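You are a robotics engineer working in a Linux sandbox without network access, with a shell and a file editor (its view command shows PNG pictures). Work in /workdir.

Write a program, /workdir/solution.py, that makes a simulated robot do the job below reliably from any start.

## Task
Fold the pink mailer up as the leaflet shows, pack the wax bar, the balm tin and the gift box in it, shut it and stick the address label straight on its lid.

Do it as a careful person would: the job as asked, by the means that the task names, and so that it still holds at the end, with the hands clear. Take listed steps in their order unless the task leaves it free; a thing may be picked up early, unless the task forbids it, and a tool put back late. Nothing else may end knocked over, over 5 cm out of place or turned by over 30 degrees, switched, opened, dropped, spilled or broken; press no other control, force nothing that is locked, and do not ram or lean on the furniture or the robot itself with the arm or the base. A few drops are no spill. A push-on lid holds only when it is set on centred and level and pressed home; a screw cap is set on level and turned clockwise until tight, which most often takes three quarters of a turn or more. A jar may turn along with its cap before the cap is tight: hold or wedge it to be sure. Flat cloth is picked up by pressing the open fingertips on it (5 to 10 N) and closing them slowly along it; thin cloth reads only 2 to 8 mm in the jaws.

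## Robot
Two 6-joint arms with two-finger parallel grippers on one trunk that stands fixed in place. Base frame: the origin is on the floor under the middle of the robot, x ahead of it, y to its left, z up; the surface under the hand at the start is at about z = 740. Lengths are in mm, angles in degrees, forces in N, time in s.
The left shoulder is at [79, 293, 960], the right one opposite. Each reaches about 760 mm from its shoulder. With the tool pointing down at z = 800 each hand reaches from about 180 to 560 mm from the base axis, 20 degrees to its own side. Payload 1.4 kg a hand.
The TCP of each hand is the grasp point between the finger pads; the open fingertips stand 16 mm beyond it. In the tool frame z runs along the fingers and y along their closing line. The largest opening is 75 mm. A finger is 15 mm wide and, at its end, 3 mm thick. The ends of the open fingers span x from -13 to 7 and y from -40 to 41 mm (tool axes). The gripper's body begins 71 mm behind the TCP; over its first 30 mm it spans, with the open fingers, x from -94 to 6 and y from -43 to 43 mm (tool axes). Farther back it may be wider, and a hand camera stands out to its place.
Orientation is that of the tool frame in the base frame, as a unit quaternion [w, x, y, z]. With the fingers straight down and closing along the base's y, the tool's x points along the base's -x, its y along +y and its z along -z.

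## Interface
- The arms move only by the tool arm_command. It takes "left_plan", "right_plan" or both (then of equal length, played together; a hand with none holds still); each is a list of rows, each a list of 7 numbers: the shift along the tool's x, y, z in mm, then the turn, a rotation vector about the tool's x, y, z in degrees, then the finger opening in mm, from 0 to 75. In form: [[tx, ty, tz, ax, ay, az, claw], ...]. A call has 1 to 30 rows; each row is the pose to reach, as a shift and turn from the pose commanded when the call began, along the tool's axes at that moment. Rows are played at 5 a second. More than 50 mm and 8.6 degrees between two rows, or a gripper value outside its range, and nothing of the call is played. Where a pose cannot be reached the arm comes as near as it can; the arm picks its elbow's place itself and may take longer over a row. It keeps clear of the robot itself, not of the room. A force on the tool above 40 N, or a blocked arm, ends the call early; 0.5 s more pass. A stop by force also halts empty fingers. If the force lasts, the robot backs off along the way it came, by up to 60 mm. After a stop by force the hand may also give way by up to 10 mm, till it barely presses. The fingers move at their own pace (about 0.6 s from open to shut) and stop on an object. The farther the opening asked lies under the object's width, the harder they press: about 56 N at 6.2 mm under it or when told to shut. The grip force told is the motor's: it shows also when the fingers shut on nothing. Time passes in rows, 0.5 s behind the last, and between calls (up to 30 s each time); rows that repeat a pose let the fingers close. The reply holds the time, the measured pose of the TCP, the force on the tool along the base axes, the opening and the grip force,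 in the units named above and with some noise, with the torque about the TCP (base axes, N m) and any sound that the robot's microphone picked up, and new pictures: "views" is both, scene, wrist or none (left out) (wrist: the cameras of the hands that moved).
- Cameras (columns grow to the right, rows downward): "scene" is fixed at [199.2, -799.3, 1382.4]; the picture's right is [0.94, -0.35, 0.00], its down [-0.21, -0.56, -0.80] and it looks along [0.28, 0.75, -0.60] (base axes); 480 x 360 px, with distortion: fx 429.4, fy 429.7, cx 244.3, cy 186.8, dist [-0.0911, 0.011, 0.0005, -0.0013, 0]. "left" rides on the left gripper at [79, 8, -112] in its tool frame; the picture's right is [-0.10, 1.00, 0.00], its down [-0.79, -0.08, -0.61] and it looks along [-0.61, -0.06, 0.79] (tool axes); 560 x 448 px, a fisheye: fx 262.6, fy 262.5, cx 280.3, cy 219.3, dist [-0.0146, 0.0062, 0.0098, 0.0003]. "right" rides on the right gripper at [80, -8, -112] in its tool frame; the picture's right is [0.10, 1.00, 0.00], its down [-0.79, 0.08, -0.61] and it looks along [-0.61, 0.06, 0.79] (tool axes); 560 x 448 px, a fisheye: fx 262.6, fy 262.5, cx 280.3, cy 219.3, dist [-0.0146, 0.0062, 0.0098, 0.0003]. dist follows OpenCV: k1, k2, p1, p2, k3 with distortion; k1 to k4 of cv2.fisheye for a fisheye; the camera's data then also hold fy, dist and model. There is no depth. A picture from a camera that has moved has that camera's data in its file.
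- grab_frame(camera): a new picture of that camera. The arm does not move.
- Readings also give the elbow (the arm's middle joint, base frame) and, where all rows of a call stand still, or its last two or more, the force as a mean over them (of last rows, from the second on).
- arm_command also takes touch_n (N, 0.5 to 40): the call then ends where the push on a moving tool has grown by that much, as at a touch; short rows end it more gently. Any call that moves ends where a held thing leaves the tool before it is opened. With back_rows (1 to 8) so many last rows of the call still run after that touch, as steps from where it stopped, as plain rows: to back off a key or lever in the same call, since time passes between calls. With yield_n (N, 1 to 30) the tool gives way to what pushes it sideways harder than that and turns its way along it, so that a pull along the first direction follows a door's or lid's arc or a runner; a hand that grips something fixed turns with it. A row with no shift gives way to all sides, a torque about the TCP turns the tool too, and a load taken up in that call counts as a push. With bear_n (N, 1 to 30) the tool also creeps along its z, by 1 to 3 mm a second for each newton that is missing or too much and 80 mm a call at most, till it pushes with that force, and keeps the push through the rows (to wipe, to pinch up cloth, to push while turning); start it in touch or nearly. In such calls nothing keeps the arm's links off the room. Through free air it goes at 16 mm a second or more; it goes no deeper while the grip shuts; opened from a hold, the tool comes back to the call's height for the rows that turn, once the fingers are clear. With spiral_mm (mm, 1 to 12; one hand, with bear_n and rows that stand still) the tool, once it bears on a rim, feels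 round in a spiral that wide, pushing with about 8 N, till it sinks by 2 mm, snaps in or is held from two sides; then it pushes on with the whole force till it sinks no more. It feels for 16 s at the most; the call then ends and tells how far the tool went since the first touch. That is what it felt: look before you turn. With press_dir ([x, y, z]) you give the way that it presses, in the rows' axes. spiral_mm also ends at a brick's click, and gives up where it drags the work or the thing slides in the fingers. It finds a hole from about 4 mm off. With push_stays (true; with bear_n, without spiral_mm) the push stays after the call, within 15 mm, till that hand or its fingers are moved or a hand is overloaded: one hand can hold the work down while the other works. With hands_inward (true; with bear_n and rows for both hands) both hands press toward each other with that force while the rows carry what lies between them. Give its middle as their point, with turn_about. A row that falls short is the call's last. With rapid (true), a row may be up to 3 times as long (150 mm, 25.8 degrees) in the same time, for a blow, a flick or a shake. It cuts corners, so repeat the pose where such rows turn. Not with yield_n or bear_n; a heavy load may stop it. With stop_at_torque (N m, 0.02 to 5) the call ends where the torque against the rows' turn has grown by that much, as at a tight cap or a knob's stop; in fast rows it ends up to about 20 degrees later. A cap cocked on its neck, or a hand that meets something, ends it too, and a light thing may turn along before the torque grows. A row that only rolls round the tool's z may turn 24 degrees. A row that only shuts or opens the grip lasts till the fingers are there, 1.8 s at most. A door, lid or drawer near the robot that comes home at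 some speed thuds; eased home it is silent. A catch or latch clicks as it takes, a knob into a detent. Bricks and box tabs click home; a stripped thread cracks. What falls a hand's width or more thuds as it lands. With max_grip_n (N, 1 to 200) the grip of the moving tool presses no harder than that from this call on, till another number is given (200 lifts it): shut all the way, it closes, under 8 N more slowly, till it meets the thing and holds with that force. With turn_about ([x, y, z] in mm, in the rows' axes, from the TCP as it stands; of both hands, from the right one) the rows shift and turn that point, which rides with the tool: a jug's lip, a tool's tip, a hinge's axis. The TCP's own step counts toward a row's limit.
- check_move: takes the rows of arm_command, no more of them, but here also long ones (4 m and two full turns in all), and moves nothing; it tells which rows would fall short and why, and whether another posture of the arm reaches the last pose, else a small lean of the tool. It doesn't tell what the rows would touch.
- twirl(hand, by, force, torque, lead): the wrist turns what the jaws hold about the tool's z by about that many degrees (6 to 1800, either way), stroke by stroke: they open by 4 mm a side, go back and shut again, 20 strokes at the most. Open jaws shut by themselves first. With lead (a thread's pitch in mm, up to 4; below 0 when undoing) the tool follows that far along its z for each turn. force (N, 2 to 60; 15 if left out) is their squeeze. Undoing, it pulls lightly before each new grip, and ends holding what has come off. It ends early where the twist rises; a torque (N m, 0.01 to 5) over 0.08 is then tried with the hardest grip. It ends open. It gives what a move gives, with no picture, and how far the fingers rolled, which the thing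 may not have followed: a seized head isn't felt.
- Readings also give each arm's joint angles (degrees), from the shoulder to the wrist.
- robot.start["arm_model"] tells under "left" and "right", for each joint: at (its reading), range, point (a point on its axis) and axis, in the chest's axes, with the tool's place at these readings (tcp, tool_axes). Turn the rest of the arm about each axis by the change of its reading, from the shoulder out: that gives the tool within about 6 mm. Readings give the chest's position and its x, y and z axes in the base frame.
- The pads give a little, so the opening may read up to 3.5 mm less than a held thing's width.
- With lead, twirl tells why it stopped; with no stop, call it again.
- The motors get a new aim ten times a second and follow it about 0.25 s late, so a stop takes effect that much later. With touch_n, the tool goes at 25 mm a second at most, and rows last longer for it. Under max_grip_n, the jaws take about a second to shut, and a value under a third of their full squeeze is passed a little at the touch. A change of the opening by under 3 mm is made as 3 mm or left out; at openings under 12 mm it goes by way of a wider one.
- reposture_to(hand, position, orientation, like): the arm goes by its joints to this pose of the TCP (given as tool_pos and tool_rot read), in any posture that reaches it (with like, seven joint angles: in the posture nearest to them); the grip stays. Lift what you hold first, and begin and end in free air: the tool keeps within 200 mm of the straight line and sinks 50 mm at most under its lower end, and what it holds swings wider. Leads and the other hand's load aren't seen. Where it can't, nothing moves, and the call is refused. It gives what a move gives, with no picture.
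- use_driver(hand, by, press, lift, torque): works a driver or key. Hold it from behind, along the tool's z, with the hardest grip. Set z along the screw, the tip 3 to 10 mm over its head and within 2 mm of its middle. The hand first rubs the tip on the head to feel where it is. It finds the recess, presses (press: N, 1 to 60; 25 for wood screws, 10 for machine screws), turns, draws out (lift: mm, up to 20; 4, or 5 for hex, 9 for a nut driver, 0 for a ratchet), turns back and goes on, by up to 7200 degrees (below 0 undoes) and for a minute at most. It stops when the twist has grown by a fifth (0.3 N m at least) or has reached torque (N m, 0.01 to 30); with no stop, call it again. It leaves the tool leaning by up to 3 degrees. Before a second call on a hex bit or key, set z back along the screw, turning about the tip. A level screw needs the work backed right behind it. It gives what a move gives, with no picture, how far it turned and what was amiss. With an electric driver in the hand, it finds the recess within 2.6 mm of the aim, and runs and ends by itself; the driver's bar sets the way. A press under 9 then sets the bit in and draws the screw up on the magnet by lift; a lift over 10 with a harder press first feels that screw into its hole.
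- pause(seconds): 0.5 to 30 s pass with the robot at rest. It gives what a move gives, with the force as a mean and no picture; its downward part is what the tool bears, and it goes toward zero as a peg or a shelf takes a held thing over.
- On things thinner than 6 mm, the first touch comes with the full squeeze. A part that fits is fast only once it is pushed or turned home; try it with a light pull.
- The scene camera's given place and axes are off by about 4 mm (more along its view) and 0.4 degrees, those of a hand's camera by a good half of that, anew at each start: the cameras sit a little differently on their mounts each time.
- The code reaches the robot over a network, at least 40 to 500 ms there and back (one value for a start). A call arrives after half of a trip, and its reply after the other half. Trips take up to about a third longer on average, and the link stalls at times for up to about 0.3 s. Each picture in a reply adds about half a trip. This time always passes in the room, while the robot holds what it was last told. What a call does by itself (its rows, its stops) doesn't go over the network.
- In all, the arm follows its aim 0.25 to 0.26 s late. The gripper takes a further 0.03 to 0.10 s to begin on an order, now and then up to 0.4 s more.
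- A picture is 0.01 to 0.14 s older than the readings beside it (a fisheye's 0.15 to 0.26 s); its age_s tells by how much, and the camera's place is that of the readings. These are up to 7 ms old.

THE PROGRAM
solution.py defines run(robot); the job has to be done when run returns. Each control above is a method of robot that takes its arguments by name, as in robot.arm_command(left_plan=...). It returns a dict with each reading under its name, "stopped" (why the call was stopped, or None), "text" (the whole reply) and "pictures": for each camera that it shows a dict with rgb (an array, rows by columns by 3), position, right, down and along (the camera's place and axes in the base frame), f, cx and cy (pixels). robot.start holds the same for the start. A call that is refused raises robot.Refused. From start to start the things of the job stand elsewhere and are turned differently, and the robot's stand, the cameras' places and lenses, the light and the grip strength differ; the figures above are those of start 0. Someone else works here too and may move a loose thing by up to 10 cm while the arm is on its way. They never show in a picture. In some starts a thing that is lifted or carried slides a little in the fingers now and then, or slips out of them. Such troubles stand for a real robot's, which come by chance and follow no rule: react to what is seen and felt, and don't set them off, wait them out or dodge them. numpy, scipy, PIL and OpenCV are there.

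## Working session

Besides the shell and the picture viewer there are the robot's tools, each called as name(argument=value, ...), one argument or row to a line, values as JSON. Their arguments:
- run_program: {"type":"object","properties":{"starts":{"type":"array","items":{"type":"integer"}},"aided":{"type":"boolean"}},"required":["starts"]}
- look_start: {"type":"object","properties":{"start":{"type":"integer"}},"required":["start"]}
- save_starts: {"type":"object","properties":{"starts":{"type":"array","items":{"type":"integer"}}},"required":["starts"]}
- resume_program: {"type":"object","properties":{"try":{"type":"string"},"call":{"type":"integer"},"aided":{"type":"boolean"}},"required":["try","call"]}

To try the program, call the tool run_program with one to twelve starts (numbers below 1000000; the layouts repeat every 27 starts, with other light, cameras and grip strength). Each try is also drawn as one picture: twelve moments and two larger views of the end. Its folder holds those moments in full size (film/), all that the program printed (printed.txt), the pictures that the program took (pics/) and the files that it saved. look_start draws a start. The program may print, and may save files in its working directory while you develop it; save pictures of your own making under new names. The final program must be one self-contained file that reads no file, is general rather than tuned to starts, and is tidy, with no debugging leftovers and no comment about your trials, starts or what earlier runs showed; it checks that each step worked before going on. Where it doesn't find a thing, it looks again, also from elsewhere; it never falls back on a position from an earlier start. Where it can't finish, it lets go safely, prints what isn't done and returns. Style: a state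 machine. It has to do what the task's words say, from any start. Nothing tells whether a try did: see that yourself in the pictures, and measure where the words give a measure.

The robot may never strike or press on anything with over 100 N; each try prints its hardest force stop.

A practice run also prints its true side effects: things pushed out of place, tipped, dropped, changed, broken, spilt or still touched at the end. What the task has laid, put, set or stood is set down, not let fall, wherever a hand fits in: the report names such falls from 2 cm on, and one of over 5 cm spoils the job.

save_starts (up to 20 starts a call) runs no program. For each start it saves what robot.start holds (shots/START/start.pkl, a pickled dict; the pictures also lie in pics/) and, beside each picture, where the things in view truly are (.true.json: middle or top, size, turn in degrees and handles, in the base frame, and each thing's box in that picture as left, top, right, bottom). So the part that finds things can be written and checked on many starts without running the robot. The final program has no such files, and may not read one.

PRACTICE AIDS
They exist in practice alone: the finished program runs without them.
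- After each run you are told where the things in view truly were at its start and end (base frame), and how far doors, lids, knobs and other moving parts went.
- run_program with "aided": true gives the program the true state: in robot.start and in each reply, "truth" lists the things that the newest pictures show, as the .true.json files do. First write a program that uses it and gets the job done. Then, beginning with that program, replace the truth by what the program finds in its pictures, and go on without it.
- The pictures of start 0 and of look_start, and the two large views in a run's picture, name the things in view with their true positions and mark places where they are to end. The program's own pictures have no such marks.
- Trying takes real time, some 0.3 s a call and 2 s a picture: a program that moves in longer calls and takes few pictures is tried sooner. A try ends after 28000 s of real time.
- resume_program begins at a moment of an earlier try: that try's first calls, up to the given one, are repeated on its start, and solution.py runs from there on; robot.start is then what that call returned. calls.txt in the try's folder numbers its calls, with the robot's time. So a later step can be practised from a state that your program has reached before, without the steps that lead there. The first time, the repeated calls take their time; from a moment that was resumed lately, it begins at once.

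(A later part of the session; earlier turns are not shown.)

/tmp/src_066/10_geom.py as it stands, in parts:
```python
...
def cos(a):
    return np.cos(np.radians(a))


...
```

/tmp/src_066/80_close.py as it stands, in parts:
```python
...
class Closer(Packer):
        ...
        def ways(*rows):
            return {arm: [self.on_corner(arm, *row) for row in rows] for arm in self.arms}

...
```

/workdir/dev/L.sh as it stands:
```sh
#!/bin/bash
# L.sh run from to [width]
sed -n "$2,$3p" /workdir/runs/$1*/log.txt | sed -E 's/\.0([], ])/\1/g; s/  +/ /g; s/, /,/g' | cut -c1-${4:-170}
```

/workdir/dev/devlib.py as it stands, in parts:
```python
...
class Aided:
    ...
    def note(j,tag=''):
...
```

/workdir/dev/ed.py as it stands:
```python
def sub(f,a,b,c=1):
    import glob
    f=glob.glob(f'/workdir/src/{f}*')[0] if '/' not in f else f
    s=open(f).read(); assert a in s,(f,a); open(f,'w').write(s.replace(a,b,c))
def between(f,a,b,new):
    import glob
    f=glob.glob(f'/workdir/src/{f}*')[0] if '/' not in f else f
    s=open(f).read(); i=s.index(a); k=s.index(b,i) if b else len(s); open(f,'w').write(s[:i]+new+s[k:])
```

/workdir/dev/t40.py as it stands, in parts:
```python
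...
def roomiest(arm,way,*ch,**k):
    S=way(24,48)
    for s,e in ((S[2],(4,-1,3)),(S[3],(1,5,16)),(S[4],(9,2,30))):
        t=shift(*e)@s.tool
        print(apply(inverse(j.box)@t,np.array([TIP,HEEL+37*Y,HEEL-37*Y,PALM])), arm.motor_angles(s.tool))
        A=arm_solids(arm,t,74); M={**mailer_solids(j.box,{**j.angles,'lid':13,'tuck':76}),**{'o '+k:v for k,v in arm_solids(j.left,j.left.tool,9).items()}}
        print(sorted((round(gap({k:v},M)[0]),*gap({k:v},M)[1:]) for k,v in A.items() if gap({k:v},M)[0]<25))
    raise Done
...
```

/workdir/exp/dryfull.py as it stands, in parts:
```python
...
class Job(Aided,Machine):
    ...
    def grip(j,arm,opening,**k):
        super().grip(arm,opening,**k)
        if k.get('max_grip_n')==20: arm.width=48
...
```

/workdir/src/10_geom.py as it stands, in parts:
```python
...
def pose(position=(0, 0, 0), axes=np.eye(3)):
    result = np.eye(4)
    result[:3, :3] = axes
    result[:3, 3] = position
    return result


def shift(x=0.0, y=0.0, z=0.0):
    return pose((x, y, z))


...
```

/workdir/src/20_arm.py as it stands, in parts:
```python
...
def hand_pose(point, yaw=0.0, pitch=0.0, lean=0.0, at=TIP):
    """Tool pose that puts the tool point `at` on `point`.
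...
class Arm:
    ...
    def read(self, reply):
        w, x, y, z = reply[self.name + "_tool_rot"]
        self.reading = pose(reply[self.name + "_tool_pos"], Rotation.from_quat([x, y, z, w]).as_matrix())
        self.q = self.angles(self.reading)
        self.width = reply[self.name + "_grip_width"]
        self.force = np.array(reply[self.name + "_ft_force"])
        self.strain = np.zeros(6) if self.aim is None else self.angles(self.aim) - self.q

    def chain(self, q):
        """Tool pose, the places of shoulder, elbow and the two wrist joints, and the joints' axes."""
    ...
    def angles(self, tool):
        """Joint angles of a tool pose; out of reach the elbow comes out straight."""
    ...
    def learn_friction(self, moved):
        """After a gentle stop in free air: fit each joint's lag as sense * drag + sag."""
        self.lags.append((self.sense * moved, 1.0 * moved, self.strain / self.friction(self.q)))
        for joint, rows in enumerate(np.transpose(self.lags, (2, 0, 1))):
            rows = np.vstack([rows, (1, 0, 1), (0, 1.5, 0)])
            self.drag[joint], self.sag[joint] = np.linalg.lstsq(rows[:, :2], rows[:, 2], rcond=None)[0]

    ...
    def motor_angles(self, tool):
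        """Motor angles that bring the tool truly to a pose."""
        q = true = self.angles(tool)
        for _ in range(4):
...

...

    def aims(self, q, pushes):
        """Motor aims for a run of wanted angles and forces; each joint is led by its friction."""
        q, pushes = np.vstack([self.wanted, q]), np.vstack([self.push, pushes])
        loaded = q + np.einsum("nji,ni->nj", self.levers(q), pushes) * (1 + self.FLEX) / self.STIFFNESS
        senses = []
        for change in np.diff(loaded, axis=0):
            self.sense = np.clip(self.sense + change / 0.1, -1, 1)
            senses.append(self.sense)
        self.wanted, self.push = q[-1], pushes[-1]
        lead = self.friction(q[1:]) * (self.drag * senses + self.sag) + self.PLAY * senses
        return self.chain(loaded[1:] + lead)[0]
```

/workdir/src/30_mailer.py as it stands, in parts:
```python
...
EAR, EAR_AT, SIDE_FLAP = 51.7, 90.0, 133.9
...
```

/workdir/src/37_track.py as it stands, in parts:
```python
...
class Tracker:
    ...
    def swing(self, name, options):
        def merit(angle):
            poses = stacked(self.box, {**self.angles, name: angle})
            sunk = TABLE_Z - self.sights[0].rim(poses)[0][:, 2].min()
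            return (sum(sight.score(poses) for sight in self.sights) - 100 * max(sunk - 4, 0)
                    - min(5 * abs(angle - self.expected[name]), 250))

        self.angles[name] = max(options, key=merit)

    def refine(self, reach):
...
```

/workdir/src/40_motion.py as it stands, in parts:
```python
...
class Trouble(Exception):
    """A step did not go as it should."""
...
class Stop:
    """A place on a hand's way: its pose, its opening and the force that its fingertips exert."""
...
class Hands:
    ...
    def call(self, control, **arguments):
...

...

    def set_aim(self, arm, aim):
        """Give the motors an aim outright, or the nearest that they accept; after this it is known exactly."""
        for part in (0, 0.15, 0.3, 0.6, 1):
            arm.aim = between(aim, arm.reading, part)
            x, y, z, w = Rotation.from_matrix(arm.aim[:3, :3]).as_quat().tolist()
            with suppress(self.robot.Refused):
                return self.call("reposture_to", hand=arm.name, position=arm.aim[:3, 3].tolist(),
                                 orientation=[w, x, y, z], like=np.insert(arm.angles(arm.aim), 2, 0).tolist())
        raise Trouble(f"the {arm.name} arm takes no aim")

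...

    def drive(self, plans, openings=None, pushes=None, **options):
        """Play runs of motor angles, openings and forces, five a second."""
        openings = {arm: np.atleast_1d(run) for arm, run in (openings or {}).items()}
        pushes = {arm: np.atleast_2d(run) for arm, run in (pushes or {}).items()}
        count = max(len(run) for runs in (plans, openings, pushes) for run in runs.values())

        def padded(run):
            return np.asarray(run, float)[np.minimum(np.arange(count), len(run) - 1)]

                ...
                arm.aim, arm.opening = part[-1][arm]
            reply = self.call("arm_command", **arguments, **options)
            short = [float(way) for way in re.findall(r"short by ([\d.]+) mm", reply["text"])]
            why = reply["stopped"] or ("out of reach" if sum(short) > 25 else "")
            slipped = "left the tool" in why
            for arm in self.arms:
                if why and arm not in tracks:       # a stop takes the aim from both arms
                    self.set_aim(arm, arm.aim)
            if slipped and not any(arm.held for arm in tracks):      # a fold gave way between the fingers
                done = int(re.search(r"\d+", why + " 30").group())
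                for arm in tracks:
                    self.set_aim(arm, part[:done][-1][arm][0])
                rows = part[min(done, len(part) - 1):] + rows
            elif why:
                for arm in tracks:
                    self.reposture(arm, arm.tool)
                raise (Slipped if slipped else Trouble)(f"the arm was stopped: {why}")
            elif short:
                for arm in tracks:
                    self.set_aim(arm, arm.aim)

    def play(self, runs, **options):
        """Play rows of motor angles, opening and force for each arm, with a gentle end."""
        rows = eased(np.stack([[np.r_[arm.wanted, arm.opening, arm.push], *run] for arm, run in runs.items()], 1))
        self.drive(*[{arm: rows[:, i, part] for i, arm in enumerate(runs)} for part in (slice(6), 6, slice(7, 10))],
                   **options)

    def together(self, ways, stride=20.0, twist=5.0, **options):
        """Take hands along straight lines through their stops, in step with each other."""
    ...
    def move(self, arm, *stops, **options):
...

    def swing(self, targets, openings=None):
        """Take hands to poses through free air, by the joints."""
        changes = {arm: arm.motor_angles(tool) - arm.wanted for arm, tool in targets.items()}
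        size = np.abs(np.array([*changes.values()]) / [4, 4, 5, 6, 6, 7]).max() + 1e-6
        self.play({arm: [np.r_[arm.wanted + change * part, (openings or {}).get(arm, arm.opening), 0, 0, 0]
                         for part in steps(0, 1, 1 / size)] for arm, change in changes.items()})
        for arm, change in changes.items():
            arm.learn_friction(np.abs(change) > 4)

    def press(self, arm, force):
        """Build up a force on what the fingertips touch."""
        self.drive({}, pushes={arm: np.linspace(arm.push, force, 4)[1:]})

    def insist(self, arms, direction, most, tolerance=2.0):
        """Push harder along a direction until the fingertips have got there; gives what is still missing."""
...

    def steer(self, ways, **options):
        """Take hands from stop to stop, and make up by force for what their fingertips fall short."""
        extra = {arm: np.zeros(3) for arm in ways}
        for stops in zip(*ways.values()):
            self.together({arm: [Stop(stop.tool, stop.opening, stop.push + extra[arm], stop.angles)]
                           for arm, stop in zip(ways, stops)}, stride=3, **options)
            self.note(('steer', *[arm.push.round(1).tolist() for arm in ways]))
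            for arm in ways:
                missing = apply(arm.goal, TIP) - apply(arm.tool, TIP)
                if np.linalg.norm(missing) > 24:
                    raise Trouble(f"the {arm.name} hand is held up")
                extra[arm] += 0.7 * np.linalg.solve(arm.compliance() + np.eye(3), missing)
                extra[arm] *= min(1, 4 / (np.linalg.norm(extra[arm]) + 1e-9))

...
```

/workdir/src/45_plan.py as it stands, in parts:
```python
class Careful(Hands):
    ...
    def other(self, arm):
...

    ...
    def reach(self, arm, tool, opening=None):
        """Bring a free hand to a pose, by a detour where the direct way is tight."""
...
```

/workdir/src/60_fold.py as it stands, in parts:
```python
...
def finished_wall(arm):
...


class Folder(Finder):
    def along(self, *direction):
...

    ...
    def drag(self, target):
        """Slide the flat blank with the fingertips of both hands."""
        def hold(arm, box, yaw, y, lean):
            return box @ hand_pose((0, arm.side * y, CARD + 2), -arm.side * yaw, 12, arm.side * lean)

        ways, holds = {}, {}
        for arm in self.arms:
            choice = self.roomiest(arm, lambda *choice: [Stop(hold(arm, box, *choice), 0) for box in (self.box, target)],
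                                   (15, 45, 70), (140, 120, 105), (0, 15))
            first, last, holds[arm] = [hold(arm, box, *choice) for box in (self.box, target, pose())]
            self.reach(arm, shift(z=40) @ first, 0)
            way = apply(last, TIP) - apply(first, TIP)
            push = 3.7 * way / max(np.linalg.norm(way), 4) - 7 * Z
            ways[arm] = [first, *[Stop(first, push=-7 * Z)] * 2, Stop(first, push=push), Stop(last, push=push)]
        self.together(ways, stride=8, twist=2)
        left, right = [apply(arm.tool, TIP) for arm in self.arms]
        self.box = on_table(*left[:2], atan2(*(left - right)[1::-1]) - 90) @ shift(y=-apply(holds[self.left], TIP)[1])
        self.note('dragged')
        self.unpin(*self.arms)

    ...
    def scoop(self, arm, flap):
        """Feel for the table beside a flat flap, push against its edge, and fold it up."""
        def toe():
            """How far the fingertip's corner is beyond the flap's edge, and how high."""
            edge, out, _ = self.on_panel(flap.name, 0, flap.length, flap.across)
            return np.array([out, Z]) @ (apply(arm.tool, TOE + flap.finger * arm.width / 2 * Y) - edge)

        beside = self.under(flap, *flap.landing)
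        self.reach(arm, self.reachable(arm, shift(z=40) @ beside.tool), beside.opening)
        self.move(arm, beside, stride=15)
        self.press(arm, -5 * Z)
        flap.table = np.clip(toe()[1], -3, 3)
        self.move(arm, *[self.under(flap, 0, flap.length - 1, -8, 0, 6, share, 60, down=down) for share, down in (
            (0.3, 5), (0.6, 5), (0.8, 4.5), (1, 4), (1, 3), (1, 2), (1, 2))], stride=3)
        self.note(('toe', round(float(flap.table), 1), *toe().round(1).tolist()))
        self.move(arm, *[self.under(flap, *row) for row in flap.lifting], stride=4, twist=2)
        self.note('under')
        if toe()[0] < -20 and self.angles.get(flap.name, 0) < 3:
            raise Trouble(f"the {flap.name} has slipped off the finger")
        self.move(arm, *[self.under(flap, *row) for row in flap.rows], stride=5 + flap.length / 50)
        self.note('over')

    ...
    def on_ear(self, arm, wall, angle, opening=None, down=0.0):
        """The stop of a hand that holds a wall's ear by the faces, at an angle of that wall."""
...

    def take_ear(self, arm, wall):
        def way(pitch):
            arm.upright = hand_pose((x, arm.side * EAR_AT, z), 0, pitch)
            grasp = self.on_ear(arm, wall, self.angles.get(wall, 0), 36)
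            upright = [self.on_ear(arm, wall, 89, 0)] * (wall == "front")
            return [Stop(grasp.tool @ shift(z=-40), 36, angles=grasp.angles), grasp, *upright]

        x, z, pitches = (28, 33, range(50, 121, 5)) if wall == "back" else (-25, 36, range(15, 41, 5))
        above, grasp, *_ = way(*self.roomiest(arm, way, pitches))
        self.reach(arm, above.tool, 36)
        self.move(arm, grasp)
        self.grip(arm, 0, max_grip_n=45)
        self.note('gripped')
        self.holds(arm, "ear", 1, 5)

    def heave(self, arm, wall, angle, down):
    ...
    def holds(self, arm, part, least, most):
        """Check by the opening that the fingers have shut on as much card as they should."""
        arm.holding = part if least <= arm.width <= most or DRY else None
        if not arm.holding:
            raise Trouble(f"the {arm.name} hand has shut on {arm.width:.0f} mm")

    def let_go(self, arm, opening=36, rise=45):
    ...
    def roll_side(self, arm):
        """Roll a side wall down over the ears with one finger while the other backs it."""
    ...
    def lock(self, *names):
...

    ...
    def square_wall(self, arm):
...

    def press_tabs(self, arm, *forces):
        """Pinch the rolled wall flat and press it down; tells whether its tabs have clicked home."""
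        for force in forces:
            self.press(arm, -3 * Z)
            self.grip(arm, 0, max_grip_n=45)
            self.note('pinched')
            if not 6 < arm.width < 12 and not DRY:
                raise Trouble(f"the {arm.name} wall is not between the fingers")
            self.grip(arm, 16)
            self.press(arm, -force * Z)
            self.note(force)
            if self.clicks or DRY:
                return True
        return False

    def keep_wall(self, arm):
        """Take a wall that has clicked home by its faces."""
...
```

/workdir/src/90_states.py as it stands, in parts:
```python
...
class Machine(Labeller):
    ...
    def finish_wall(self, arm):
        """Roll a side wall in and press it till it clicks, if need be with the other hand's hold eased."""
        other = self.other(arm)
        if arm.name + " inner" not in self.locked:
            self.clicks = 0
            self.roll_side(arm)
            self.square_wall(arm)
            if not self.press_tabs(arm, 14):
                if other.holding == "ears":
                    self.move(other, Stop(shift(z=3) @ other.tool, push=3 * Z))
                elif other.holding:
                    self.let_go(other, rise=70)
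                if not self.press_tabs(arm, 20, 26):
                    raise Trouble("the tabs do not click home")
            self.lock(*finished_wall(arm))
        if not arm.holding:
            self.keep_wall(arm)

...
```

View /workdir/v/a.png

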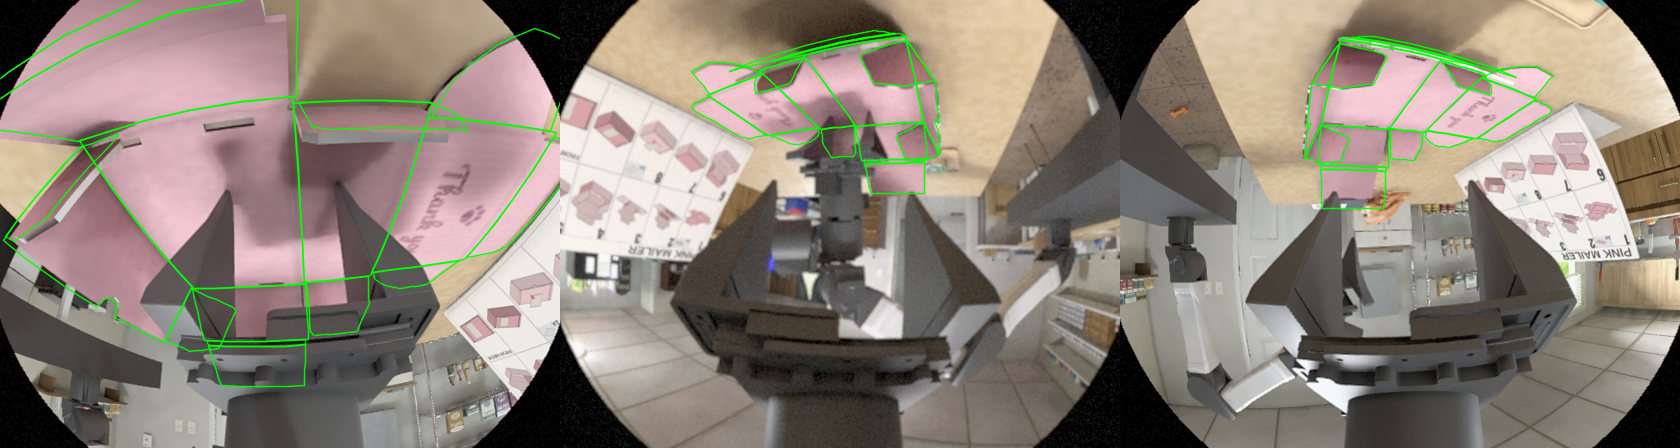

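```bash
cd /workdir && dev/L.sh 111_start5 72 112 180; echo; dev/L.sh 111_start4 143 160 180; echo; dev/L.sh 111_start2 9 24 180
```

```text
 take_ear (20,) []
[210] gripped RFE=90 RBE=83 RO=40 | r (-39,-90,44) (0,0,-1) F(-1,1,0) w2
[211] ('heaved',89) front=88.9 | r (-25,-89,36) (0,1,-1) F(-1,0,3) w2
[217] seen (418,-11,1) [ 0.9 -0.8 -0.4] sh0.99 front=84/86 LFE=91/97
[221] shut front=86 RBE=90 RO=16 | r (18,-89,8) (3,1,2) F(2,0,7) w2
[222] firm | r (18,-89,8) (3,1,2) F(1,0,15) w2
[228] seen (417,-11,2) [ 1.3 -0.6 0.3] sh0.98 RFE=93/90 RBE=77/90 RO=16/16
== mark leaning_the_lid_back 228 t 543.4
[230] bent [418,-10,741] 1 0 back=88 lid=-54 | l (125,45,115) (-1,0,-2) F(-3,2,2) w0
[232] leaning [418,-10,742] 1 0 lid=-30 | l (55,44,151) (0,-1,0) F(2,0,-1) w0
[235] seen (418,-9,1) [0.8 0.2 0.4] sh0.99 lid=-32 RFE=94/89 RBE=75/90
== mark rolling_the_left_wall 235 t 563.9
[239] upright [417,-11,742] 1 0 LO=90 LT=8 LI=7 | l (29,91,116) (-2,-2,-1) F(-1,1,1) w20
[240] rolled [417,-11,741] 1 0 LFE=91 LT=98 LI=43 | l (30,76,35) (-2,-2,0) F(-2,0,1) w42
[242] squared LI=54 | l (32,72,17) (-2,-4,-3) F(1,-2,24) w38
[246] pinched LT=74 LI=107 | l (34,88,22) (0,-1,2) F(2,-3,1) w9
 ! 248 heard: click,click
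[248] 14 front=87.7 LT=90 LI=90 | l (33,87,20) (-1,-2,0) F(0,0,16) w16
[257] seen (418,-11,1) [ 1.5 -1.9 -0.4] sh0.96 LO=90/90 LT=90/90 LI=90/90 RFE=89
== mark rolling_the_right_wall 257 t 612.6
[261] upright [418,-10,742] 1 0 back=85.4 RO=90 RT=7 RI=6 | l (27,89,35) (-1,-3,-1) F(0,-1,12) w9 r (29,-92,117) (-3,1,0) F(-2,-2,1) w17
[262] rolled [418,-10,741] 1 0 back=86 RT=98 RI=43 | r (30,-76,36) (-1,2,1) F(-1,0,3) w42
[264] squared RI=55 | r (32,-76,18) (-2,0,-2) F(0,2,26) w37
[268] pinched [418,-10,742] 1 0 RT=79 RI=91 | r (35,-84,23) (1,5,3) F(4,2,5) w17
!! Trouble while rolling the right wall: the right wall is not between the fingers.
 ! 273 heard: click,click
[275] seen (419,-10,1) [ 1.3 -6.3 0.3] sh0.95 front=82/89 RFE=98 RBE=67 RO=45 RT=1/80
== mark rolling_the_right_wall+ 275 t 657.8
[279] upright front=88.9 back=88.9 RI=99 | r (29,-88,118) (-3,4,1) F(-1,0,0) w16
[280] rolled | r (24,-90,26) (-8,-13,-9) F(-1,-2,1) w42
[282] squared [418,-9,741] 1 0 RT=93 RI=88 | r (28,-85,18) (-6,-9,-2) F(-2,-1,30) w39
[286] pinched [419,-9,741] 2 0 front=89.4 | r (31,-89,22) (-3,0,2) F(-3,1,5) w9
[288] 14 | r (33,-86,24) (-1,3,4) F(-3,-1,21) w16
[293] pinched [419,-10,742] 2 0 back=89.4 | l (-17,90,88) (0,0,0) F(1,-1,-1) w36 r (33,-90,22) (-1,-1,2) F(-1,-1,0) w9
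[295] 20 [419,-10,741] 2 0 | r (33,-90,22) (-1,-1,2) F(-5,-2,26) w16
[297] pinched [420,-10,742] 1 0 | r (34,-91,23) (0,-2,3) F(-1,0,0) w9
[299] 26 [420,-10,741] 1 0 | r (32,-91,18) (-2,-2,-2) F(-1,-1,31) w16
!! Trouble while rolling the right wall: the tabs do not click home.
[311] seen (420,-10,2) [ 0.4 -0.4 0.2] sh0.98 front=89/89 RFE=96/90 RO=47/90 RT=115/91 RI=23/89
== mark rolling_the_right_wall++ 311 t 732.1
[317] seen (421,-12,2) [ 2.1 -2. 0.3] sh0.96 RFE=103 RO=72 RT=114/91

 at balm (-2,54,4) 0.66 1 [-1.8 -1.8 1.2 -0. ] 0
 at gift (0,-47,4) 0.9 0.94 [-0.1 -5.3 1. 0.8] 0
== mark folding_the_wings 369 t 835.8
[372] seen (408,-37,9) [-1.4 0.7 -0.3] sh0.98 
[375] astride [414,-35,742] 10 0 | l (98,123,122) (-2,1,-2) F(-1,1,0) w20 r (99,-122,121) (-1,1,-3) F(0,-1,1) w19
[378] turned [413,-27,742] 8 0 back=91.1 lid=8 LW=60 RW=43 | l (13,107,128) (0,5,-4) F(1,-1,1) w3 r (12,-107,127) (-6,2,-6) F(1,-1,1) w2
 ware wax (10,9,12) 0
 ware balm (-4,57,13) 0
 ware gift (-7,-39,12) 0
[380] turned [414,-31,742] 9 0 LW=57 RW=56 | l (12,105,128) (-1,3,-4) F(1,0,0) w2 r (10,-104,126) (-3,-1,-5) F(-2,1,2) w2
[386] seen (411,-36,9) [-0.8 -0.1 0.2] sh0.98 lid=-1/-2 LW=58/58 RW=60/57
== mark squaring_the_wings 386 t 895.0
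 (0,0,0) [(-34,'joint',5,9)]
 (0,0,80) [(-92,'joint',5,14)]
!! Trouble while squaring the wings: there is no room for the right hand.
[394] seen (411,-36,9) [-1.1 -0.3 0.2] sh0.98 
== mark squaring_the_wings+ 394 t 912.3
 (0,0,0) [(-34,'joint',5,9)]

== mark placing_the_blank 50 t 80.5
[54] seen (353,-101,-10) [-0.3 0.5 -0. ] sh0.99 
 place [380. -82. 0. -19. 4.]
[57] dragged [368,-79,741] -6 0 | l (0,140,4) (-4,4,-1) F(0,-4,6) w0 r (0,-139,4) (8,5,-1) F(-3,-1,4) w0
[63] seen (364,-83,-6) [-0.1 0.4 0.1] sh0.99 
 place [380. -82. 0. -7. 4.]
[66] dragged | l (0,140,4) (-5,0,-1) F(1,-2,11) w0 r (0,-138,3) (1,2,-2) F(-4,0,8) w0
[72] seen (364,-82,-6) [-0.1 0.8 0. ] sh0.99 
 place [380. -82. 0. -7. 4.]
[75] dragged | l (0,140,4) (-5,1,-1) F(0,-1,10) w0 r (0,-140,4) (-2,1,-1) F(-5,0,6) w0
[81] seen (364,-83,-6) [-0.3 0.4 0. ] sh0.99 
!! Trouble while placing the blank: the blank does not come along.
[84] seen (365,-82,-6) [-0.1 0.9 0.1] sh0.99 
== mark placing_the_blank+ 84 t 170.2
[86] seen (365,-82,-6) [-0.1 0.9 0.1] sh0.99 
 place [380. -82. 0. -7. 4.]
```

```bash
cd /workdir && grep -n "carried\|mark packing\|place \[" runs/111_start4/log.txt | tail -6 | cut -c1-200; grep "seen" runs/111_start4/log.txt | tail -22 | cut -c1-26 | tr '\n' ' '; cat src/80_close.py
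```

```text
69:   place [420. -18.   0.  18.  18.]
70:[212] carried [421.0, -15.0, 742.0] 1.0 0 front=70.1 back=42.9 | l (56,89,41) (-2,0,1) F(0,0,0) w2 r (61,-87,36) (-2,1,0) F(-1,0,13) w2
101:   place [420. -10.   0.  18.  18.]
102:== mark packing0 293 t 686.9
115:== mark packing1 319 t 740.8
129:== mark packing2 344 t 787.5
[170] seen (421,-168,0) [0 [180] seen (421,-58,0) [0. [185] seen (422,-57,0) [ 1 [197] seen (420,-56,-1) [- [202] seen (420,-57,0) [-0 [208] seen (398,-65,0) [-0 [218] seen (416,-17,0) [-1 [221] seen (415,-19,2) [-1 [231] seen (416,-19,2) [-0 [242] seen (416,-18,2) [ 0 [249] seen (417,-17,2) [1. [271] seen (416,-19,2) [ 0 [304] seen (410,-37,10) [  [309] seen (409,-38,10) [- [330] seen (411,-37,9) [ 1 [335] seen (409,-38,10) [- [355] seen (409,-37,9) [-0 [360] seen (408,-38,9) [-1 [372] seen (408,-37,9) [-1 [386] seen (411,-36,9) [-0 [394] seen (411,-36,9) [-1 [402] seen (411,-36,9) [-1 

# ---------------------------------------------------------------- shutting the lid

WINGS = ["left wing", "right wing"]
TUCKED = 118        # the fold at which the fingers keep hold of the ridge of lid and tuck flap


class Closer(Packer):

    def riding(self, name, upright, reference, **angles):
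        """Carry a hand's pose along with a panel, from the reference folds to others."""
        before = panel_poses(pose(), {"back": 90, **reference})[name]
        return panel_poses(self.box, {**self.angles, **angles})[name] @ inverse(before) @ upright

    def crease_tuck(self, arm, peak=122):
        """Take the tuck flap between the fingers, turn it forward, and push the lid back under it."""
        def stop(slant, angle, askew=0, opening=0, lid=self.angles["lid"]):
            upright = hand_pose((HALF_DEPTH, arm.side * 35, 205), -arm.side * 90, slant)
            upright = turn(-Y, askew, (HALF_DEPTH, 0, 222)) @ upright
            return Stop(self.riding("tuck", upright, {}, tuck=angle, lid=lid), opening, angles={"tuck": angle, "lid": lid})

        def way(slant):
            first = stop(slant, tuck, askew, 46)
            return [Stop(first.tool @ shift(z=-45), 46), first, stop(slant, tuck, askew, 24),
                    stop(slant, tuck + askew / 2, askew / 2, 14), stop(slant, tuck + askew, 0, 5),
                    *[stop(slant, angle, lid=lid) for angle, lid in ((55, -5), (75, -10), (95, -22), (peak, 80 - peak))]]

        tuck = self.angles.get("tuck", 0)
        askew = max(43 - tuck, 0)
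        slant, = self.roomiest(arm, way, (30, 20, 40, 10))
        stops = way(slant)
        self.reach(arm, stops[0].tool, 46)
        self.move(arm, *stops[1:3], stride=10)
        self.move(arm, *stops[3:], stride=4, twist=4, max_grip_n=45)
        self.call("pause", seconds=3)
        self.note('turned')
        self.move(arm, *[stop(slant, angle, lid=lid) for angle, lid in ((100, -24), (78, -4), (66, 9), (68, 2))], stride=5)
        self.angles.update(lid=-2, tuck=71)
        self.let_go(arm, 40, 55)
        self.note('tuck')

    def turn_wings(self, peak=114):
        """Take both wings by their faces, draw the lid upright by them, and turn them in one after the other."""
        def stop(arm, wing, lid, askew=0, opening=0):
            name = arm.name + " wing"
            upright = hand_pose((HALF_DEPTH - 38, arm.side * LID_HALF_WIDTH, 138), 0, 54)
            upright = turn(arm.side * Z, askew, (HALF_DEPTH - 50, arm.side * LID_HALF_WIDTH, 0)) @ upright
            return Stop(self.riding(name, upright, {name: 90}, lid=lid, **{name: wing}), opening, -2 * Z * (lid > 0),
                        {name: wing, "lid": lid})

        def both(*rows, **options):
            self.together({arm: [stop(arm, *row) for row in rows] for arm in self.arms}, **options)

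        lid, rest = self.angles["lid"], springs_back_to(peak)
        for arm in self.arms:
            self.reach(arm, stop(arm, 0, lid, 40).tool @ shift(z=-40), 44)
        both((0, lid, 40, 44), (0, lid, 40, 20), stride=10)
        self.note('astride')
        both((18, lid, 22, 12), (36, lid, 6, 5), (45, lid), (45, 0), (45, 10), stride=4, twist=4, max_grip_n=25)
        for arm, idle in zip(self.arms, (45, rest)):
            self.together({arm: [stop(arm, wing, 10) for wing in (65, 80, 97, *[peak] * 15, 97, 80, rest)],
                           self.other(arm): [stop(self.other(arm), idle, 10)] * 21}, stride=4, twist=4)
            self.note('turned')
        both((rest, 0), stride=6)
        self.angles.update(dict.fromkeys(WINGS, rest), lid=0)
        self.together({arm: [Stop(arm.goal, 24)] * 3 + [arm.goal @ shift(z=-45)] for arm in self.arms})

    def squeeze_wings(self, peaks):
        """Push each wing over with one finger and squeeze it toward the lid, which the other finger backs.

        The fingers end beyond the wing's edge, so that their opening alone sets its angle.
        """
        def stop(arm, wing, radius, spare, force=0.0):
            ahead = min(radius, WING) * sin(wing) - CARD / 2 * cos(wing) + max(spare - 6, 0)
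            opening, aside = ahead + CARD / 2 + min(spare, 6), LID_HALF_WIDTH + radius * cos(wing) + CARD / 2 * sin(wing)
            upright = hand_pose((HALF_DEPTH - ahead + opening / 2, arm.side * aside, 142), -arm.side * 90, 72, 0, TOE)
            return Stop(self.riding("lid", upright, {}), opening, self.along(0, -arm.side * force, 0),
                        {arm.name + " wing": wing, "lid": self.angles["lid"]})

        firsts = {arm: stop(arm, min(self.angles[arm.name + " wing"], 80), 42, 6) for arm in self.arms}
        for arm, first in firsts.items():
            self.reach(arm, first.tool @ shift(z=-35), first.opening)
        self.together({arm: [first, stop(arm, 90, 42, 6, 2), stop(arm, 110, 45, 3, 2)] for arm, first in firsts.items()}, stride=4)
        self.steer({arm: [stop(arm, *row, 2) for row in ((124, 51, 2), (134, 58, 1), (peak - 7, 62, 0), (peak, 61, 0))]
                    for arm, peak in peaks.items()}, max_grip_n=25)
        self.call("pause", seconds=4)
        self.note('squeezed')
        self.together({arm: [stop(arm, 140, 66, 16), stop(arm, 120, 70, 20), stop(arm, 90, 56, 14),
                             stop(arm, 90, 56, 14).tool @ shift(z=-50)] for arm in self.arms}, stride=5)
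        self.angles.update(dict.fromkeys(WINGS, 88))

    def lid_force(self, point, lid, lid_effort, tuck_effort):
        """The force at a point on the tuck flap that bends the creases of both lid and tuck."""
        levers = [np.cross(self.along(0, -1, 0), point - self.on_panel("lid", lid, radius, 0)[0]) for radius in (0, LID_DEPTH)]
        return np.linalg.pinv(levers) @ [lid_effort, tuck_effort] * CREASE_TORQUE * 2 * LID_HALF_WIDTH

    def take_wall(self, arm):
        """Hold the mailer down by the front end of a side wall, clear of the lid's flaps."""
        grasp = self.hand((-24, arm.side * 89.8, 55), 0, 54)
        self.reach(arm, pose(self.along(-10, 0, 45)) @ grasp, 36)
        self.move(arm, grasp, stride=8)
        self.grip(arm, 0, max_grip_n=45)
        self.holds(arm, "wall", 6, 12)
        self.press(arm, -9 * Z)

    def pinch_ridge(self, arm):
        """Slide the fingers over the ridge: one pushes the tuck flap under the lid, which the other backs."""
        def stop(lean, pitch, part, spare, forward):
            angle, tilt = tuck + part * (TUCKED - tuck), lid + forward * max(18 - lid, 0)
            lean += 18 * (part - 1) - max(lid - 18 * part, 0)
            opening = min((39 * sin(angle) + CARD / 2 + spare) / cos(lean + tilt), 74)
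            point = self.on_panel("tuck", angle, 39, arm.side * 14, lid=tilt)[0]
            attitude = turn(Y, lean) @ hand_pose((0, 0, 0), -arm.side * 90, pitch, 0, HEEL - arm.side * opening / 2 * Y)
            return Stop(pose(point, self.box[:3, :3]) @ attitude, opening,
                        part * self.lid_force(point, tilt, 0.45, 0.55), {"lid": tilt, "tuck": angle})

        def way(lean, pitch):
            return [stop(lean, pitch, *row) for row in (
                (0, 24, 0), (0.25, 22, 0.08), (0.5, 14, 0.18), (0.75, 2, 0.3), (0.9, 0, 0.6), (1, 0, 1))]

        lid, tuck = self.angles["lid"], self.angles["tuck"]
        stops = way(*self.roomiest(arm, way, (22, 17, 12), (46, 42, 50)))
        self.reach(arm, shift(z=30) @ stops[0].tool, stops[0].opening)
        self.steer({arm: [Stop(shift(z=8) @ stops[0].tool), *stops]}, max_grip_n=25)
        self.angles.update(stops[-1].angles)

    def with_lid(self, tool, lid, *push, opening=None):
        """The stop of a hand that rides with the lid to another angle."""
        hinge, _, onward = self.on_panel("lid", lid, 0, 0)
        return Stop(turn(self.along(0, -1, 0), lid - self.angles["lid"], hinge + CARD / 2 * onward) @ tool, opening,
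                    self.along(*push), {"lid": lid})

    def lower_ridge(self, arm):
        """Bring the pinched flap down behind the front wall, by sight."""
        for _ in range(10):
            expected = self.angles["lid"]
            self.track(["lid", "tuck"])
            lid, tuck = self.angles["lid"], self.angles["tuck"]
            if tuck < 96 or lid < expected - 18:
                break
            if lid > 63:
                return
            if tuck < 110 and lid < 57:
                self.grip(arm, max(arm.opening - 3, 33))
            else:
                self.move(arm, *[self.with_lid(arm.goal, angle, 2, 0, -4.2) for angle in steps(lid, 45 if lid < 35 else 67, 8)],
                          stride=3, twist=2)
                self.angles["lid"] = 45 if lid < 35 else 65
            self.note('lower')
        raise Trouble("the tuck flap does not come along with the fingers")

    def push_home(self, arm):
        """Draw one finger up off the flap while the other pushes the lid shut."""
        def stop(part, spread, lid, ahead, down):
            opening = min(arm.opening + spread, 74)
            result = self.with_lid(pose(fingertip), lid, ahead, 0, -down, opening=opening)
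            axes = (turn(self.along(0, 1, 0), part * (lean + 12)) @ arm.goal)[:3, :3]
            result.tool = pose(result.tool[:3, 3], axes) @ pose(-HEEL - arm.side * opening / 2 * Y)
            return result

        fingertip = apply(arm.tool, HEEL + arm.side * arm.width / 2 * Y)
        lean, lid = arm.side * np.degrees(np.arcsin(arm.goal[2, 1])), self.angles["lid"]
        self.move(arm, stop(0.2, 9, lid + 1, 0, 4), stop(0.45, 22, lid + 2, -1.5, 4), stop(0.7, 30, lid + 5, -2, 4.5),
                  stop(1, 30, 80, -2, 5), stop(1, 30, 90, -1, 8), stride=3, twist=2)
        self.note('home')
        self.bear_on_lid(arm)

    def bear_on_lid(self, arm):
        """Keep the lid down until its crease has set."""
        self.press(arm, -10 * Z)
        self.call("pause", seconds=4)
        self.note('shut')
        self.angles.update(lid=90, tuck=89)
        self.unpin(arm, rise=70)

    def press_lid(self, arm):
        attitude = hand_pose((0, 0, 0), -arm.side * 60, 30, 0, HEEL)
        stops = [self.pushing("lid", angle, 88, arm.side * 10, attitude, 0, 0, effort)
                 for angle, effort in ((self.angles["lid"] - 8, 0), (76, 1), (83, 1.5), (90, 2))]
        self.reach(arm, shift(z=20) @ stops[0].tool, 0)
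        self.move(arm, *stops, stride=4)
        self.bear_on_lid(arm)
```

```bash
cd /workdir && dev/L.sh 111_start4 90 106 180; sed -n 280,294p runs/111_start4/calls.txt | tr '\n' ' '; cat src/70_pack.py; grep -n "def turn_mailer" -A22 src/85_label.py
```

```text
[260] pinched [419,-14,741] 2 0 front=86 LT=75 LI=105 | l (34,88,21) (0,-1,1) F(3,-3,1) w9
 ! 262 heard: click,click
[262] 14 front=87.7 LT=90 LI=90 | l (32,86,19) (-2,-3,-1) F(-1,-1,16) w16
[271] seen (416,-19,2) [ 0.8 -1.4 -0.5] sh0.97 LFE=90/90 LO=90/90 LT=90/90 LI=90/90 RBE=79
== mark rolling_the_right_wall 271 t 636.6
[275] upright [420,-14,742] 2 0 back=86.5 RO=90 RT=7 RI=6 | l (28,88,35) (-1,-4,-1) F(-1,0,10) w9 r (31,-90,119) (0,2,1) F(0,0,0) w14
[276] rolled [419,-14,741] 2 0 RT=98 RI=42 | r (31,-75,36) (-1,3,1) F(-2,-1,2) w42
[278] squared RI=54 | r (31,-74,17) (-3,2,-3) F(0,1,25) w38
[282] pinched [419,-13,741] 2 0 RT=73 RI=107 | r (34,-87,22) (0,2,2) F(3,3,0) w9
 ! 283 heard: click,click
[284] 14 front=88.9 back=88.9 RT=90 RI=89 | r (34,-87,21) (0,2,1) F(-1,0,17) w16
 place [420. -10. 0. 18. 18.]
== mark packing0 293 t 686.9
 at wax (111,181,4) 0.93 1 [2.1 0. 0. 0.5] 0
 pick (21,180) [(-4,'knuckles','left wing',2)]
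 at wax (110,181,5) 0.97 1 [0.9 0.3 0.9 0.1] 0
[300] gripped [413,-36,755] 12 14 front=89.3 | l (111,179,11) (1,-4,0) F(1,-1,1) w44 r (-34,-86,115) (0,2,1) F(2,1,0) w36
280 667.0 s arm_command 281 668.2 s arm_command 282 669.2 s arm_command 283 670.5 s arm_command 284 671.9 s arm_command 285 674.3 s arm_command 286 675.5 s arm_command 287 677.0 s arm_command 288 678.4 s arm_command 289 679.6 s arm_command 290 682.2 s arm_command 291 683.5 s arm_command 292 684.7 s arm_command 293 686.9 s arm_command 294 691.3 s arm_command 

# ---------------------------------------------------------------- packing

class Packer(Folder):

    def lean_lid(self, arm, peak=-55):
        """Bend the upright lid back, out of the wrist's way."""
        def stop(angle, effort):
            attitude = hand_pose((0, 0, 0), -arm.side * 25, 55)
            point, _, onward = self.on_panel("lid", angle, 85, arm.side * 45)
            return Stop(pose(point + (CARD + 4) * onward, self.box[:3, :3]) @ attitude, 0, -effort * onward, {"lid": angle})

        self.reach(arm, stop(18, 0).tool, 0)
        self.move(arm, stop(2, 0), *[stop(angle, 3) for angle in steps(0, peak, 12)], stride=10)
        self.note('bent')
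        self.call("pause", seconds=3)
        self.move(arm, *[stop(angle, 0) for angle in steps(peak, 0, 15)], stride=12)
        self.angles["lid"] = -springs_back_to(-peak)
        self.note('leaning')

    def pick(self, arm, ware):
        hold = hand_pose((-ware.short, 0, 4 + 7 * sin(ware.pitch)), 0, ware.pitch)

        def way(spare, angle):
            tool = self.wares[ware] @ turn(Z, angle) @ hold
            return [Stop(shift(z=rise) @ tool, ware.size[1] + spare) for rise in (90, 35, 0)]

        self.things.pop("tray", None)
        del self.things[ware.name]
        yaw = heading(self.wares[ware])
        angles = sorted(range(0, 360, ware.symmetry), key=lambda angle: abs(wrap(yaw + angle + arm.side * 20)))
        spare, angle = self.roomiest(arm, way, (21, 10), angles)
        above, hover, grasp = way(spare, angle)
        self.reach(arm, above.tool, above.opening)
        self.move(arm, hover)
        if not self.locate([self.sight(arm)], ware):
            raise Trouble(f"the {ware.name} has gone")
        angle += ware.symmetry * round(wrap(yaw - heading(self.wares[ware])) / ware.symmetry)
        if np.abs(difference(grasp.tool, way(spare, angle)[2].tool)).max() > 20:
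            raise Trouble(f"the {ware.name} has been moved")
        self.move(arm, *way(spare, angle)[1:], stride=8)
        self.grip(arm, 0, max_grip_n=20)
        self.note('gripped')
        if abs(arm.width - ware.size[1] + 1) > 4:
            raise Trouble(f"the fingers missed the {ware.name}")
        arm.held = {ware.name: (self.things.pop(ware.name)[0], inverse(hold))}
        self.move(arm, shift(z=90) @ arm.goal, stride=12)

    def check_load(self, arm, ware):
        """Make sure that the ware is still between the fingers, and see how far it has slid."""
        if arm.width < ware.size[1] - 10:
            raise Slipped(f"the {ware.name} has slipped out")
        held = arm.held[ware.name][1]
        at, share = fit_outline([self.sight(arm)], ware.colour, ware.coloured, arm.tool @ held, (5, 1, 2, 0, 4, 0))
        self.located(ware, at, difference(arm.tool @ held, at), share)
        if share > 0.3:
            slide = difference(arm.tool @ held, at)[:3] * (1, 0, 1)
            arm.held[ware.name] = ware.solid, held @ pose(slide - np.clip(slide / 2, -2, 2))

    def put(self, arm, ware):
        """Lower a ware along the side wall, clear of its neighbour, then close up to that."""
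        def tool(rise, aside=0.0):
            x, y = ware.place
            return self.box @ on_table(x, y + aside * np.sign(y), ware.yaw, CARD + rise) @ inverse(arm.held[ware.name][1])

        self.reach(arm, tool(90))
        self.track()
        self.check_load(arm, ware)
        self.move(arm, tool(80), tool(50), stride=12)
        for aside in (9, 14):
            self.move(arm, tool(28, aside), stride=6)
            self.move(arm, tool(5, aside), stride=4)
            self.note('lowered')
            if arm.tool[2, 3] < arm.goal[2, 3] + 6:
                break
        else:
            self.move(arm, tool(50), tool(90), stride=12)
            raise Trouble(f"the {ware.name} does not get down to the floor")
        self.move(arm, tool(3, 1), Stop(tool(0, 1), push=-2 * Z), stride=3)
        self.note('down')
        self.wares[ware] = arm.tool @ arm.held.pop(ware.name)[1]
        self.grip(arm, ware.size[1] + 4)
        self.move(arm, shift(z=20) @ arm.goal, shift(z=85) @ arm.goal, stride=8)

    def count_contents(self, arm):
        """Look into the mailer, and note which wares lie in it clear of the lid's flaps."""
        self.reach(arm, self.reachable(arm, self.hand((0, arm.side * 22, 115), -arm.side * 90, -3)), 75)
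        sights, self.packed = [self.sight(arm)], set()
        for ware in WARES:
            if self.locate(sights, ware):
                x, y, _ = apply(inverse(self.box) @ self.wares[ware], ware.coloured).T
                if x.min() > -46 and x.max() < 60 and np.abs(y).max() < 84:
                    self.packed.add(ware)
                    del self.things[ware.name]
11:    def turn_mailer(self, angle):
12-        """Turn the shut mailer to the left, with a finger against each of two opposite corners."""
13-        def stop(arm, turned, spare, z):
14-            return self.box @ turn(Z, turned) @ hand_pose((arm.side * (HALF_DEPTH + spare), arm.side * 68, z), -arm.side * 90, 30)
15-
16-        for arm in self.arms:
17-            self.reach(arm, stop(arm, 0, 20, 95), 0)
18-        rows = (0, 20, 45), (0, 7, 45), (angle, 6, 45), (angle, 20, 45), (angle, 20, 95)
19-        self.together({arm: [stop(arm, *row) for row in rows] for arm in self.arms}, stride=6, twist=2)
20-        self.box = self.box @ turn(Z, angle)
21-
22-    def laying(self, held, angle, rise=0.0, back=0.0, opening=None):
23-        """The stop of a hand that holds the label slanting over its place, the far end down."""
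24-        label = shift(-back, 0, rise) @ turn(Y, angle, LABEL_HALF * X) @ turn(Y, max(30 - angle, 0), -30 * X)
25-        return Stop(self.box @ LABEL_PLACE @ label @ inverse(held), opening, angles={"lid": 90, "front": 90, "tuck": 90})
26-
27-    def take_label(self, arm, least):
28-        """Pinch the end that overhangs the feeder, and peel the label off."""
29-        def grasp(roll, askew):
30-            return turn(Z, askew) @ turn(X, roll) @ hand_pose((0, 0, 0), 0, 90)
31-
32-        def peeling(askew, roll):
33-            return [Stop(self.label @ shift(x, 0, z) @ turn(Y, 45) @ grasp(roll, askew), opening) for x, z, opening in
```

```bash
cd /workdir && python3 - <<'EOF'
exec(open('dev/ed.py').read())
between('40','    def set_aim(','    def drive(','''    def set_aim(self, arm):
        """Give the motors their aim outright, or the nearest that they accept; after this it is known exactly."""
        aim = arm.aim
        for part in (0, 0.15, 0.3, 0.6, 1):
            arm.aim = between(aim, arm.reading, part)
            x, y, z, w = Rotation.from_matrix(arm.aim[:3, :3]).as_quat().tolist()
            with suppress(self.robot.Refused):
                return self.call("reposture_to", hand=arm.name, position=arm.aim[:3, 3].tolist(),
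                                 orientation=[w, x, y, z], like=np.insert(arm.angles(arm.aim), 2, 0).tolist())
        raise Trouble(f"the {arm.name} arm takes no aim")

    def renew_aims(self, arms):
        for _ in range(4):
            if not any(self.set_aim(arm)["stopped"] for arm in arms):
                return
            arms = self.arms        # a stop takes the aim from both arms
        for arm in self.arms:
            arm.rest_at(arm.tool)
        raise Trouble("the arms are stopped again and again")

    def reposture(self, arm, tool):
        arm.rest_at(tool)
        self.renew_aims([arm])

''')
between('40','''            for arm in self.arms:
                if why and arm not in tracks:''','    def play(','''            if slipped and not any(arm.held for arm in tracks):      # a fold gave way between the fingers
                done = int(re.search(r"\\d+", why + " 30").group())
                for arm in tracks:
                    arm.aim = part[:done][-1][arm][0]
                self.renew_aims(self.arms)
                rows = part[min(done, len(part) - 1):] + rows
            elif why:
                for arm in tracks:
                    arm.rest_at(arm.tool)
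                self.renew_aims(self.arms)
                raise (Slipped if slipped else Trouble)(f"the arm was stopped: {why}")
            elif short:
                self.renew_aims(tracks)

''')
sub('40','''        for arm, change in changes.items():
            arm.learn_friction(np.abs(change) > 4)
''','''        for arm, change in changes.items():
            if np.abs(arm.strain).max() < 6:
                arm.learn_friction(np.abs(change) > 4)
                continue
            self.renew_aims([arm])
            if np.abs(arm.strain).max() > 6:
                raise Trouble(f"the {arm.name} arm is held up")
''')
sub('20','''    def aims(self, q, pushes):''','''    def rest_at(self, tool):
        """Aim at a pose with no lead and no force."""
        self.wanted, self.sense, self.push = self.motor_angles(tool), np.zeros(6), np.zeros(3)
        self.aim = self.chain(self.wanted)[0]

    def aims(self, q, pushes):''')
# scoop
sub('60','''        if toe()[0] < -20 and self.angles.get(flap.name, 0) < 3:''','''        if np.hypot(*toe() + (flap.length, 0)) < flap.length - 17 and self.angles.get(flap.name, 0) < 3:''')
# ears
between('60','    def take_ear(','        self.grip(arm, 0, max_grip_n=45)\n        self.note(\'gripped\')','''    def take_ear(self, arm, wall):
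        """Straddle an ear, however it splays, bring it square and grip it."""
        def way(pitch):
            arm.upright = hand_pose((x, arm.side * EAR_AT, z), 0, pitch)
            grasp = self.on_ear(arm, wall, self.angles.get(wall, 0), 24)
            upright = [self.on_ear(arm, wall, 89, 0)] * (wall == "front")
            return [*[Stop(pose(part * splay) @ grasp.tool @ shift(z=-back), 40, angles=grasp.angles)
                      for part, back in ((0.8, 40), (0.6, 0))], grasp, *upright]

        x, z, pitches = (28, 33, range(50, 121, 5)) if wall == "back" else (-25, 36, range(15, 41, 5))
        splay = self.along(0, arm.side * EAR * cos(self.angles[f"{arm.name} {wall} ear"]), 0)
        above, astride, grasp, *_ = way(*self.roomiest(arm, way, pitches))
        self.reach(arm, above.tool, above.opening)
        self.move(arm, astride, grasp)
''')
# tabs
sub('60','''            if not 6 < arm.width < 12 and not DRY:
                raise Trouble(f"the {arm.name} wall is not between the fingers")
            self.grip(arm, 16)
''','''            if not 6 < arm.width < 30 and not DRY:
                raise Trouble(f"the {arm.name} wall is not between the fingers")
            self.grip(arm, max(arm.width + 3, 16))
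''')
sub('60','''            if self.clicks or DRY:
                return True
        return False
''','''            if self.clicks > 1 or DRY:
                return True
        return False
''')
between('90','''        if arm.name + " inner" not in self.locked:
            self.clicks = 0''','''        if not arm.holding:
            self.keep_wall(arm)''','''        if arm.name + " inner" not in self.locked:
            if self.clicks < 2:
                self.roll_side(arm)
                self.square_wall(arm)
            if self.clicks < 2 and not self.press_tabs(arm, 14):
                if other.holding == "ears":
                    self.move(other, Stop(shift(z=3) @ other.tool, push=3 * Z))
                elif other.holding:
                    self.let_go(other, rise=70)
                if not self.press_tabs(arm, 20, 26) and not self.clicks:
                    raise Trouble("the tabs do not click home")
            self.lock(*finished_wall(arm))
            self.clicks = 0
''')
# drag
sub('60','''        self.together(ways, stride=8, twist=2)
        left, right''','''        self.together(ways, stride=8, twist=2)
        self.steer({arm: way[-1:] * 4 for arm, way in ways.items()}, leeway=40)
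        left, right''')
sub('40','def steer(self, ways, **options):','def steer(self, ways, leeway=24.0, **options):')
sub('40','np.linalg.norm(missing) > 24:','np.linalg.norm(missing) > leeway:')
# tracker
sub('37','''        self.angles[name] = max(options, key=merit)
''','''        if name.endswith("outer") and self.angles.get(name.replace("outer", "inner"), 0) < 15:
            options = np.minimum(options, 50)       # unless it is rolled, a side wall springs back that far
        self.angles[name] = max(options, key=merit)
''')
EOF
grep -n "TRAY\b\|TRAY =\|^def block" -A1 src/35_room.py src/38_wares.py | head; sed -n 1,40p src/38_wares.py | grep -n "Ware(" ; cat dev/dd.sh; grep -n "truly, at the start" -c runs/111_start4/printed.txt
```

```text
src/35_room.py:23:def block(xs, ys, zs, spacing=8.0):
src/35_room.py-24-    return Solid(list(itertools.product(xs, ys, zs)), spacing)
--
src/38_wares.py:13:TRAY = block((-140, 140), (-65, 65), (0, 9))
src/38_wares.py-14-CONTENTS = block((-40, 44), (-80, 80), (CARD, 22))
36:WAX = Ware("wax bar", (245, 310), (75, 45, 18), 180, 25, 2, (12, 0), 0)
37:TIN = Ware("balm tin", (100, 160), (52, 52, 19), 10, 10, 2, (3, 48.5), -90)
38:GIFT = Ware("gift box", (156, 210), (52, 52, 18), 90, 23, 9, (3, -48.5), -90)
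#!/bin/bash
/workdir/dev/d.sh "$@" | grep -v "^astride" | sed -E 's/ +/ /g; s/\. /,/g; s/\.\]/]/; s/ place //' | tr -d '\n' | sed 's/=====/\n/g'
0
```

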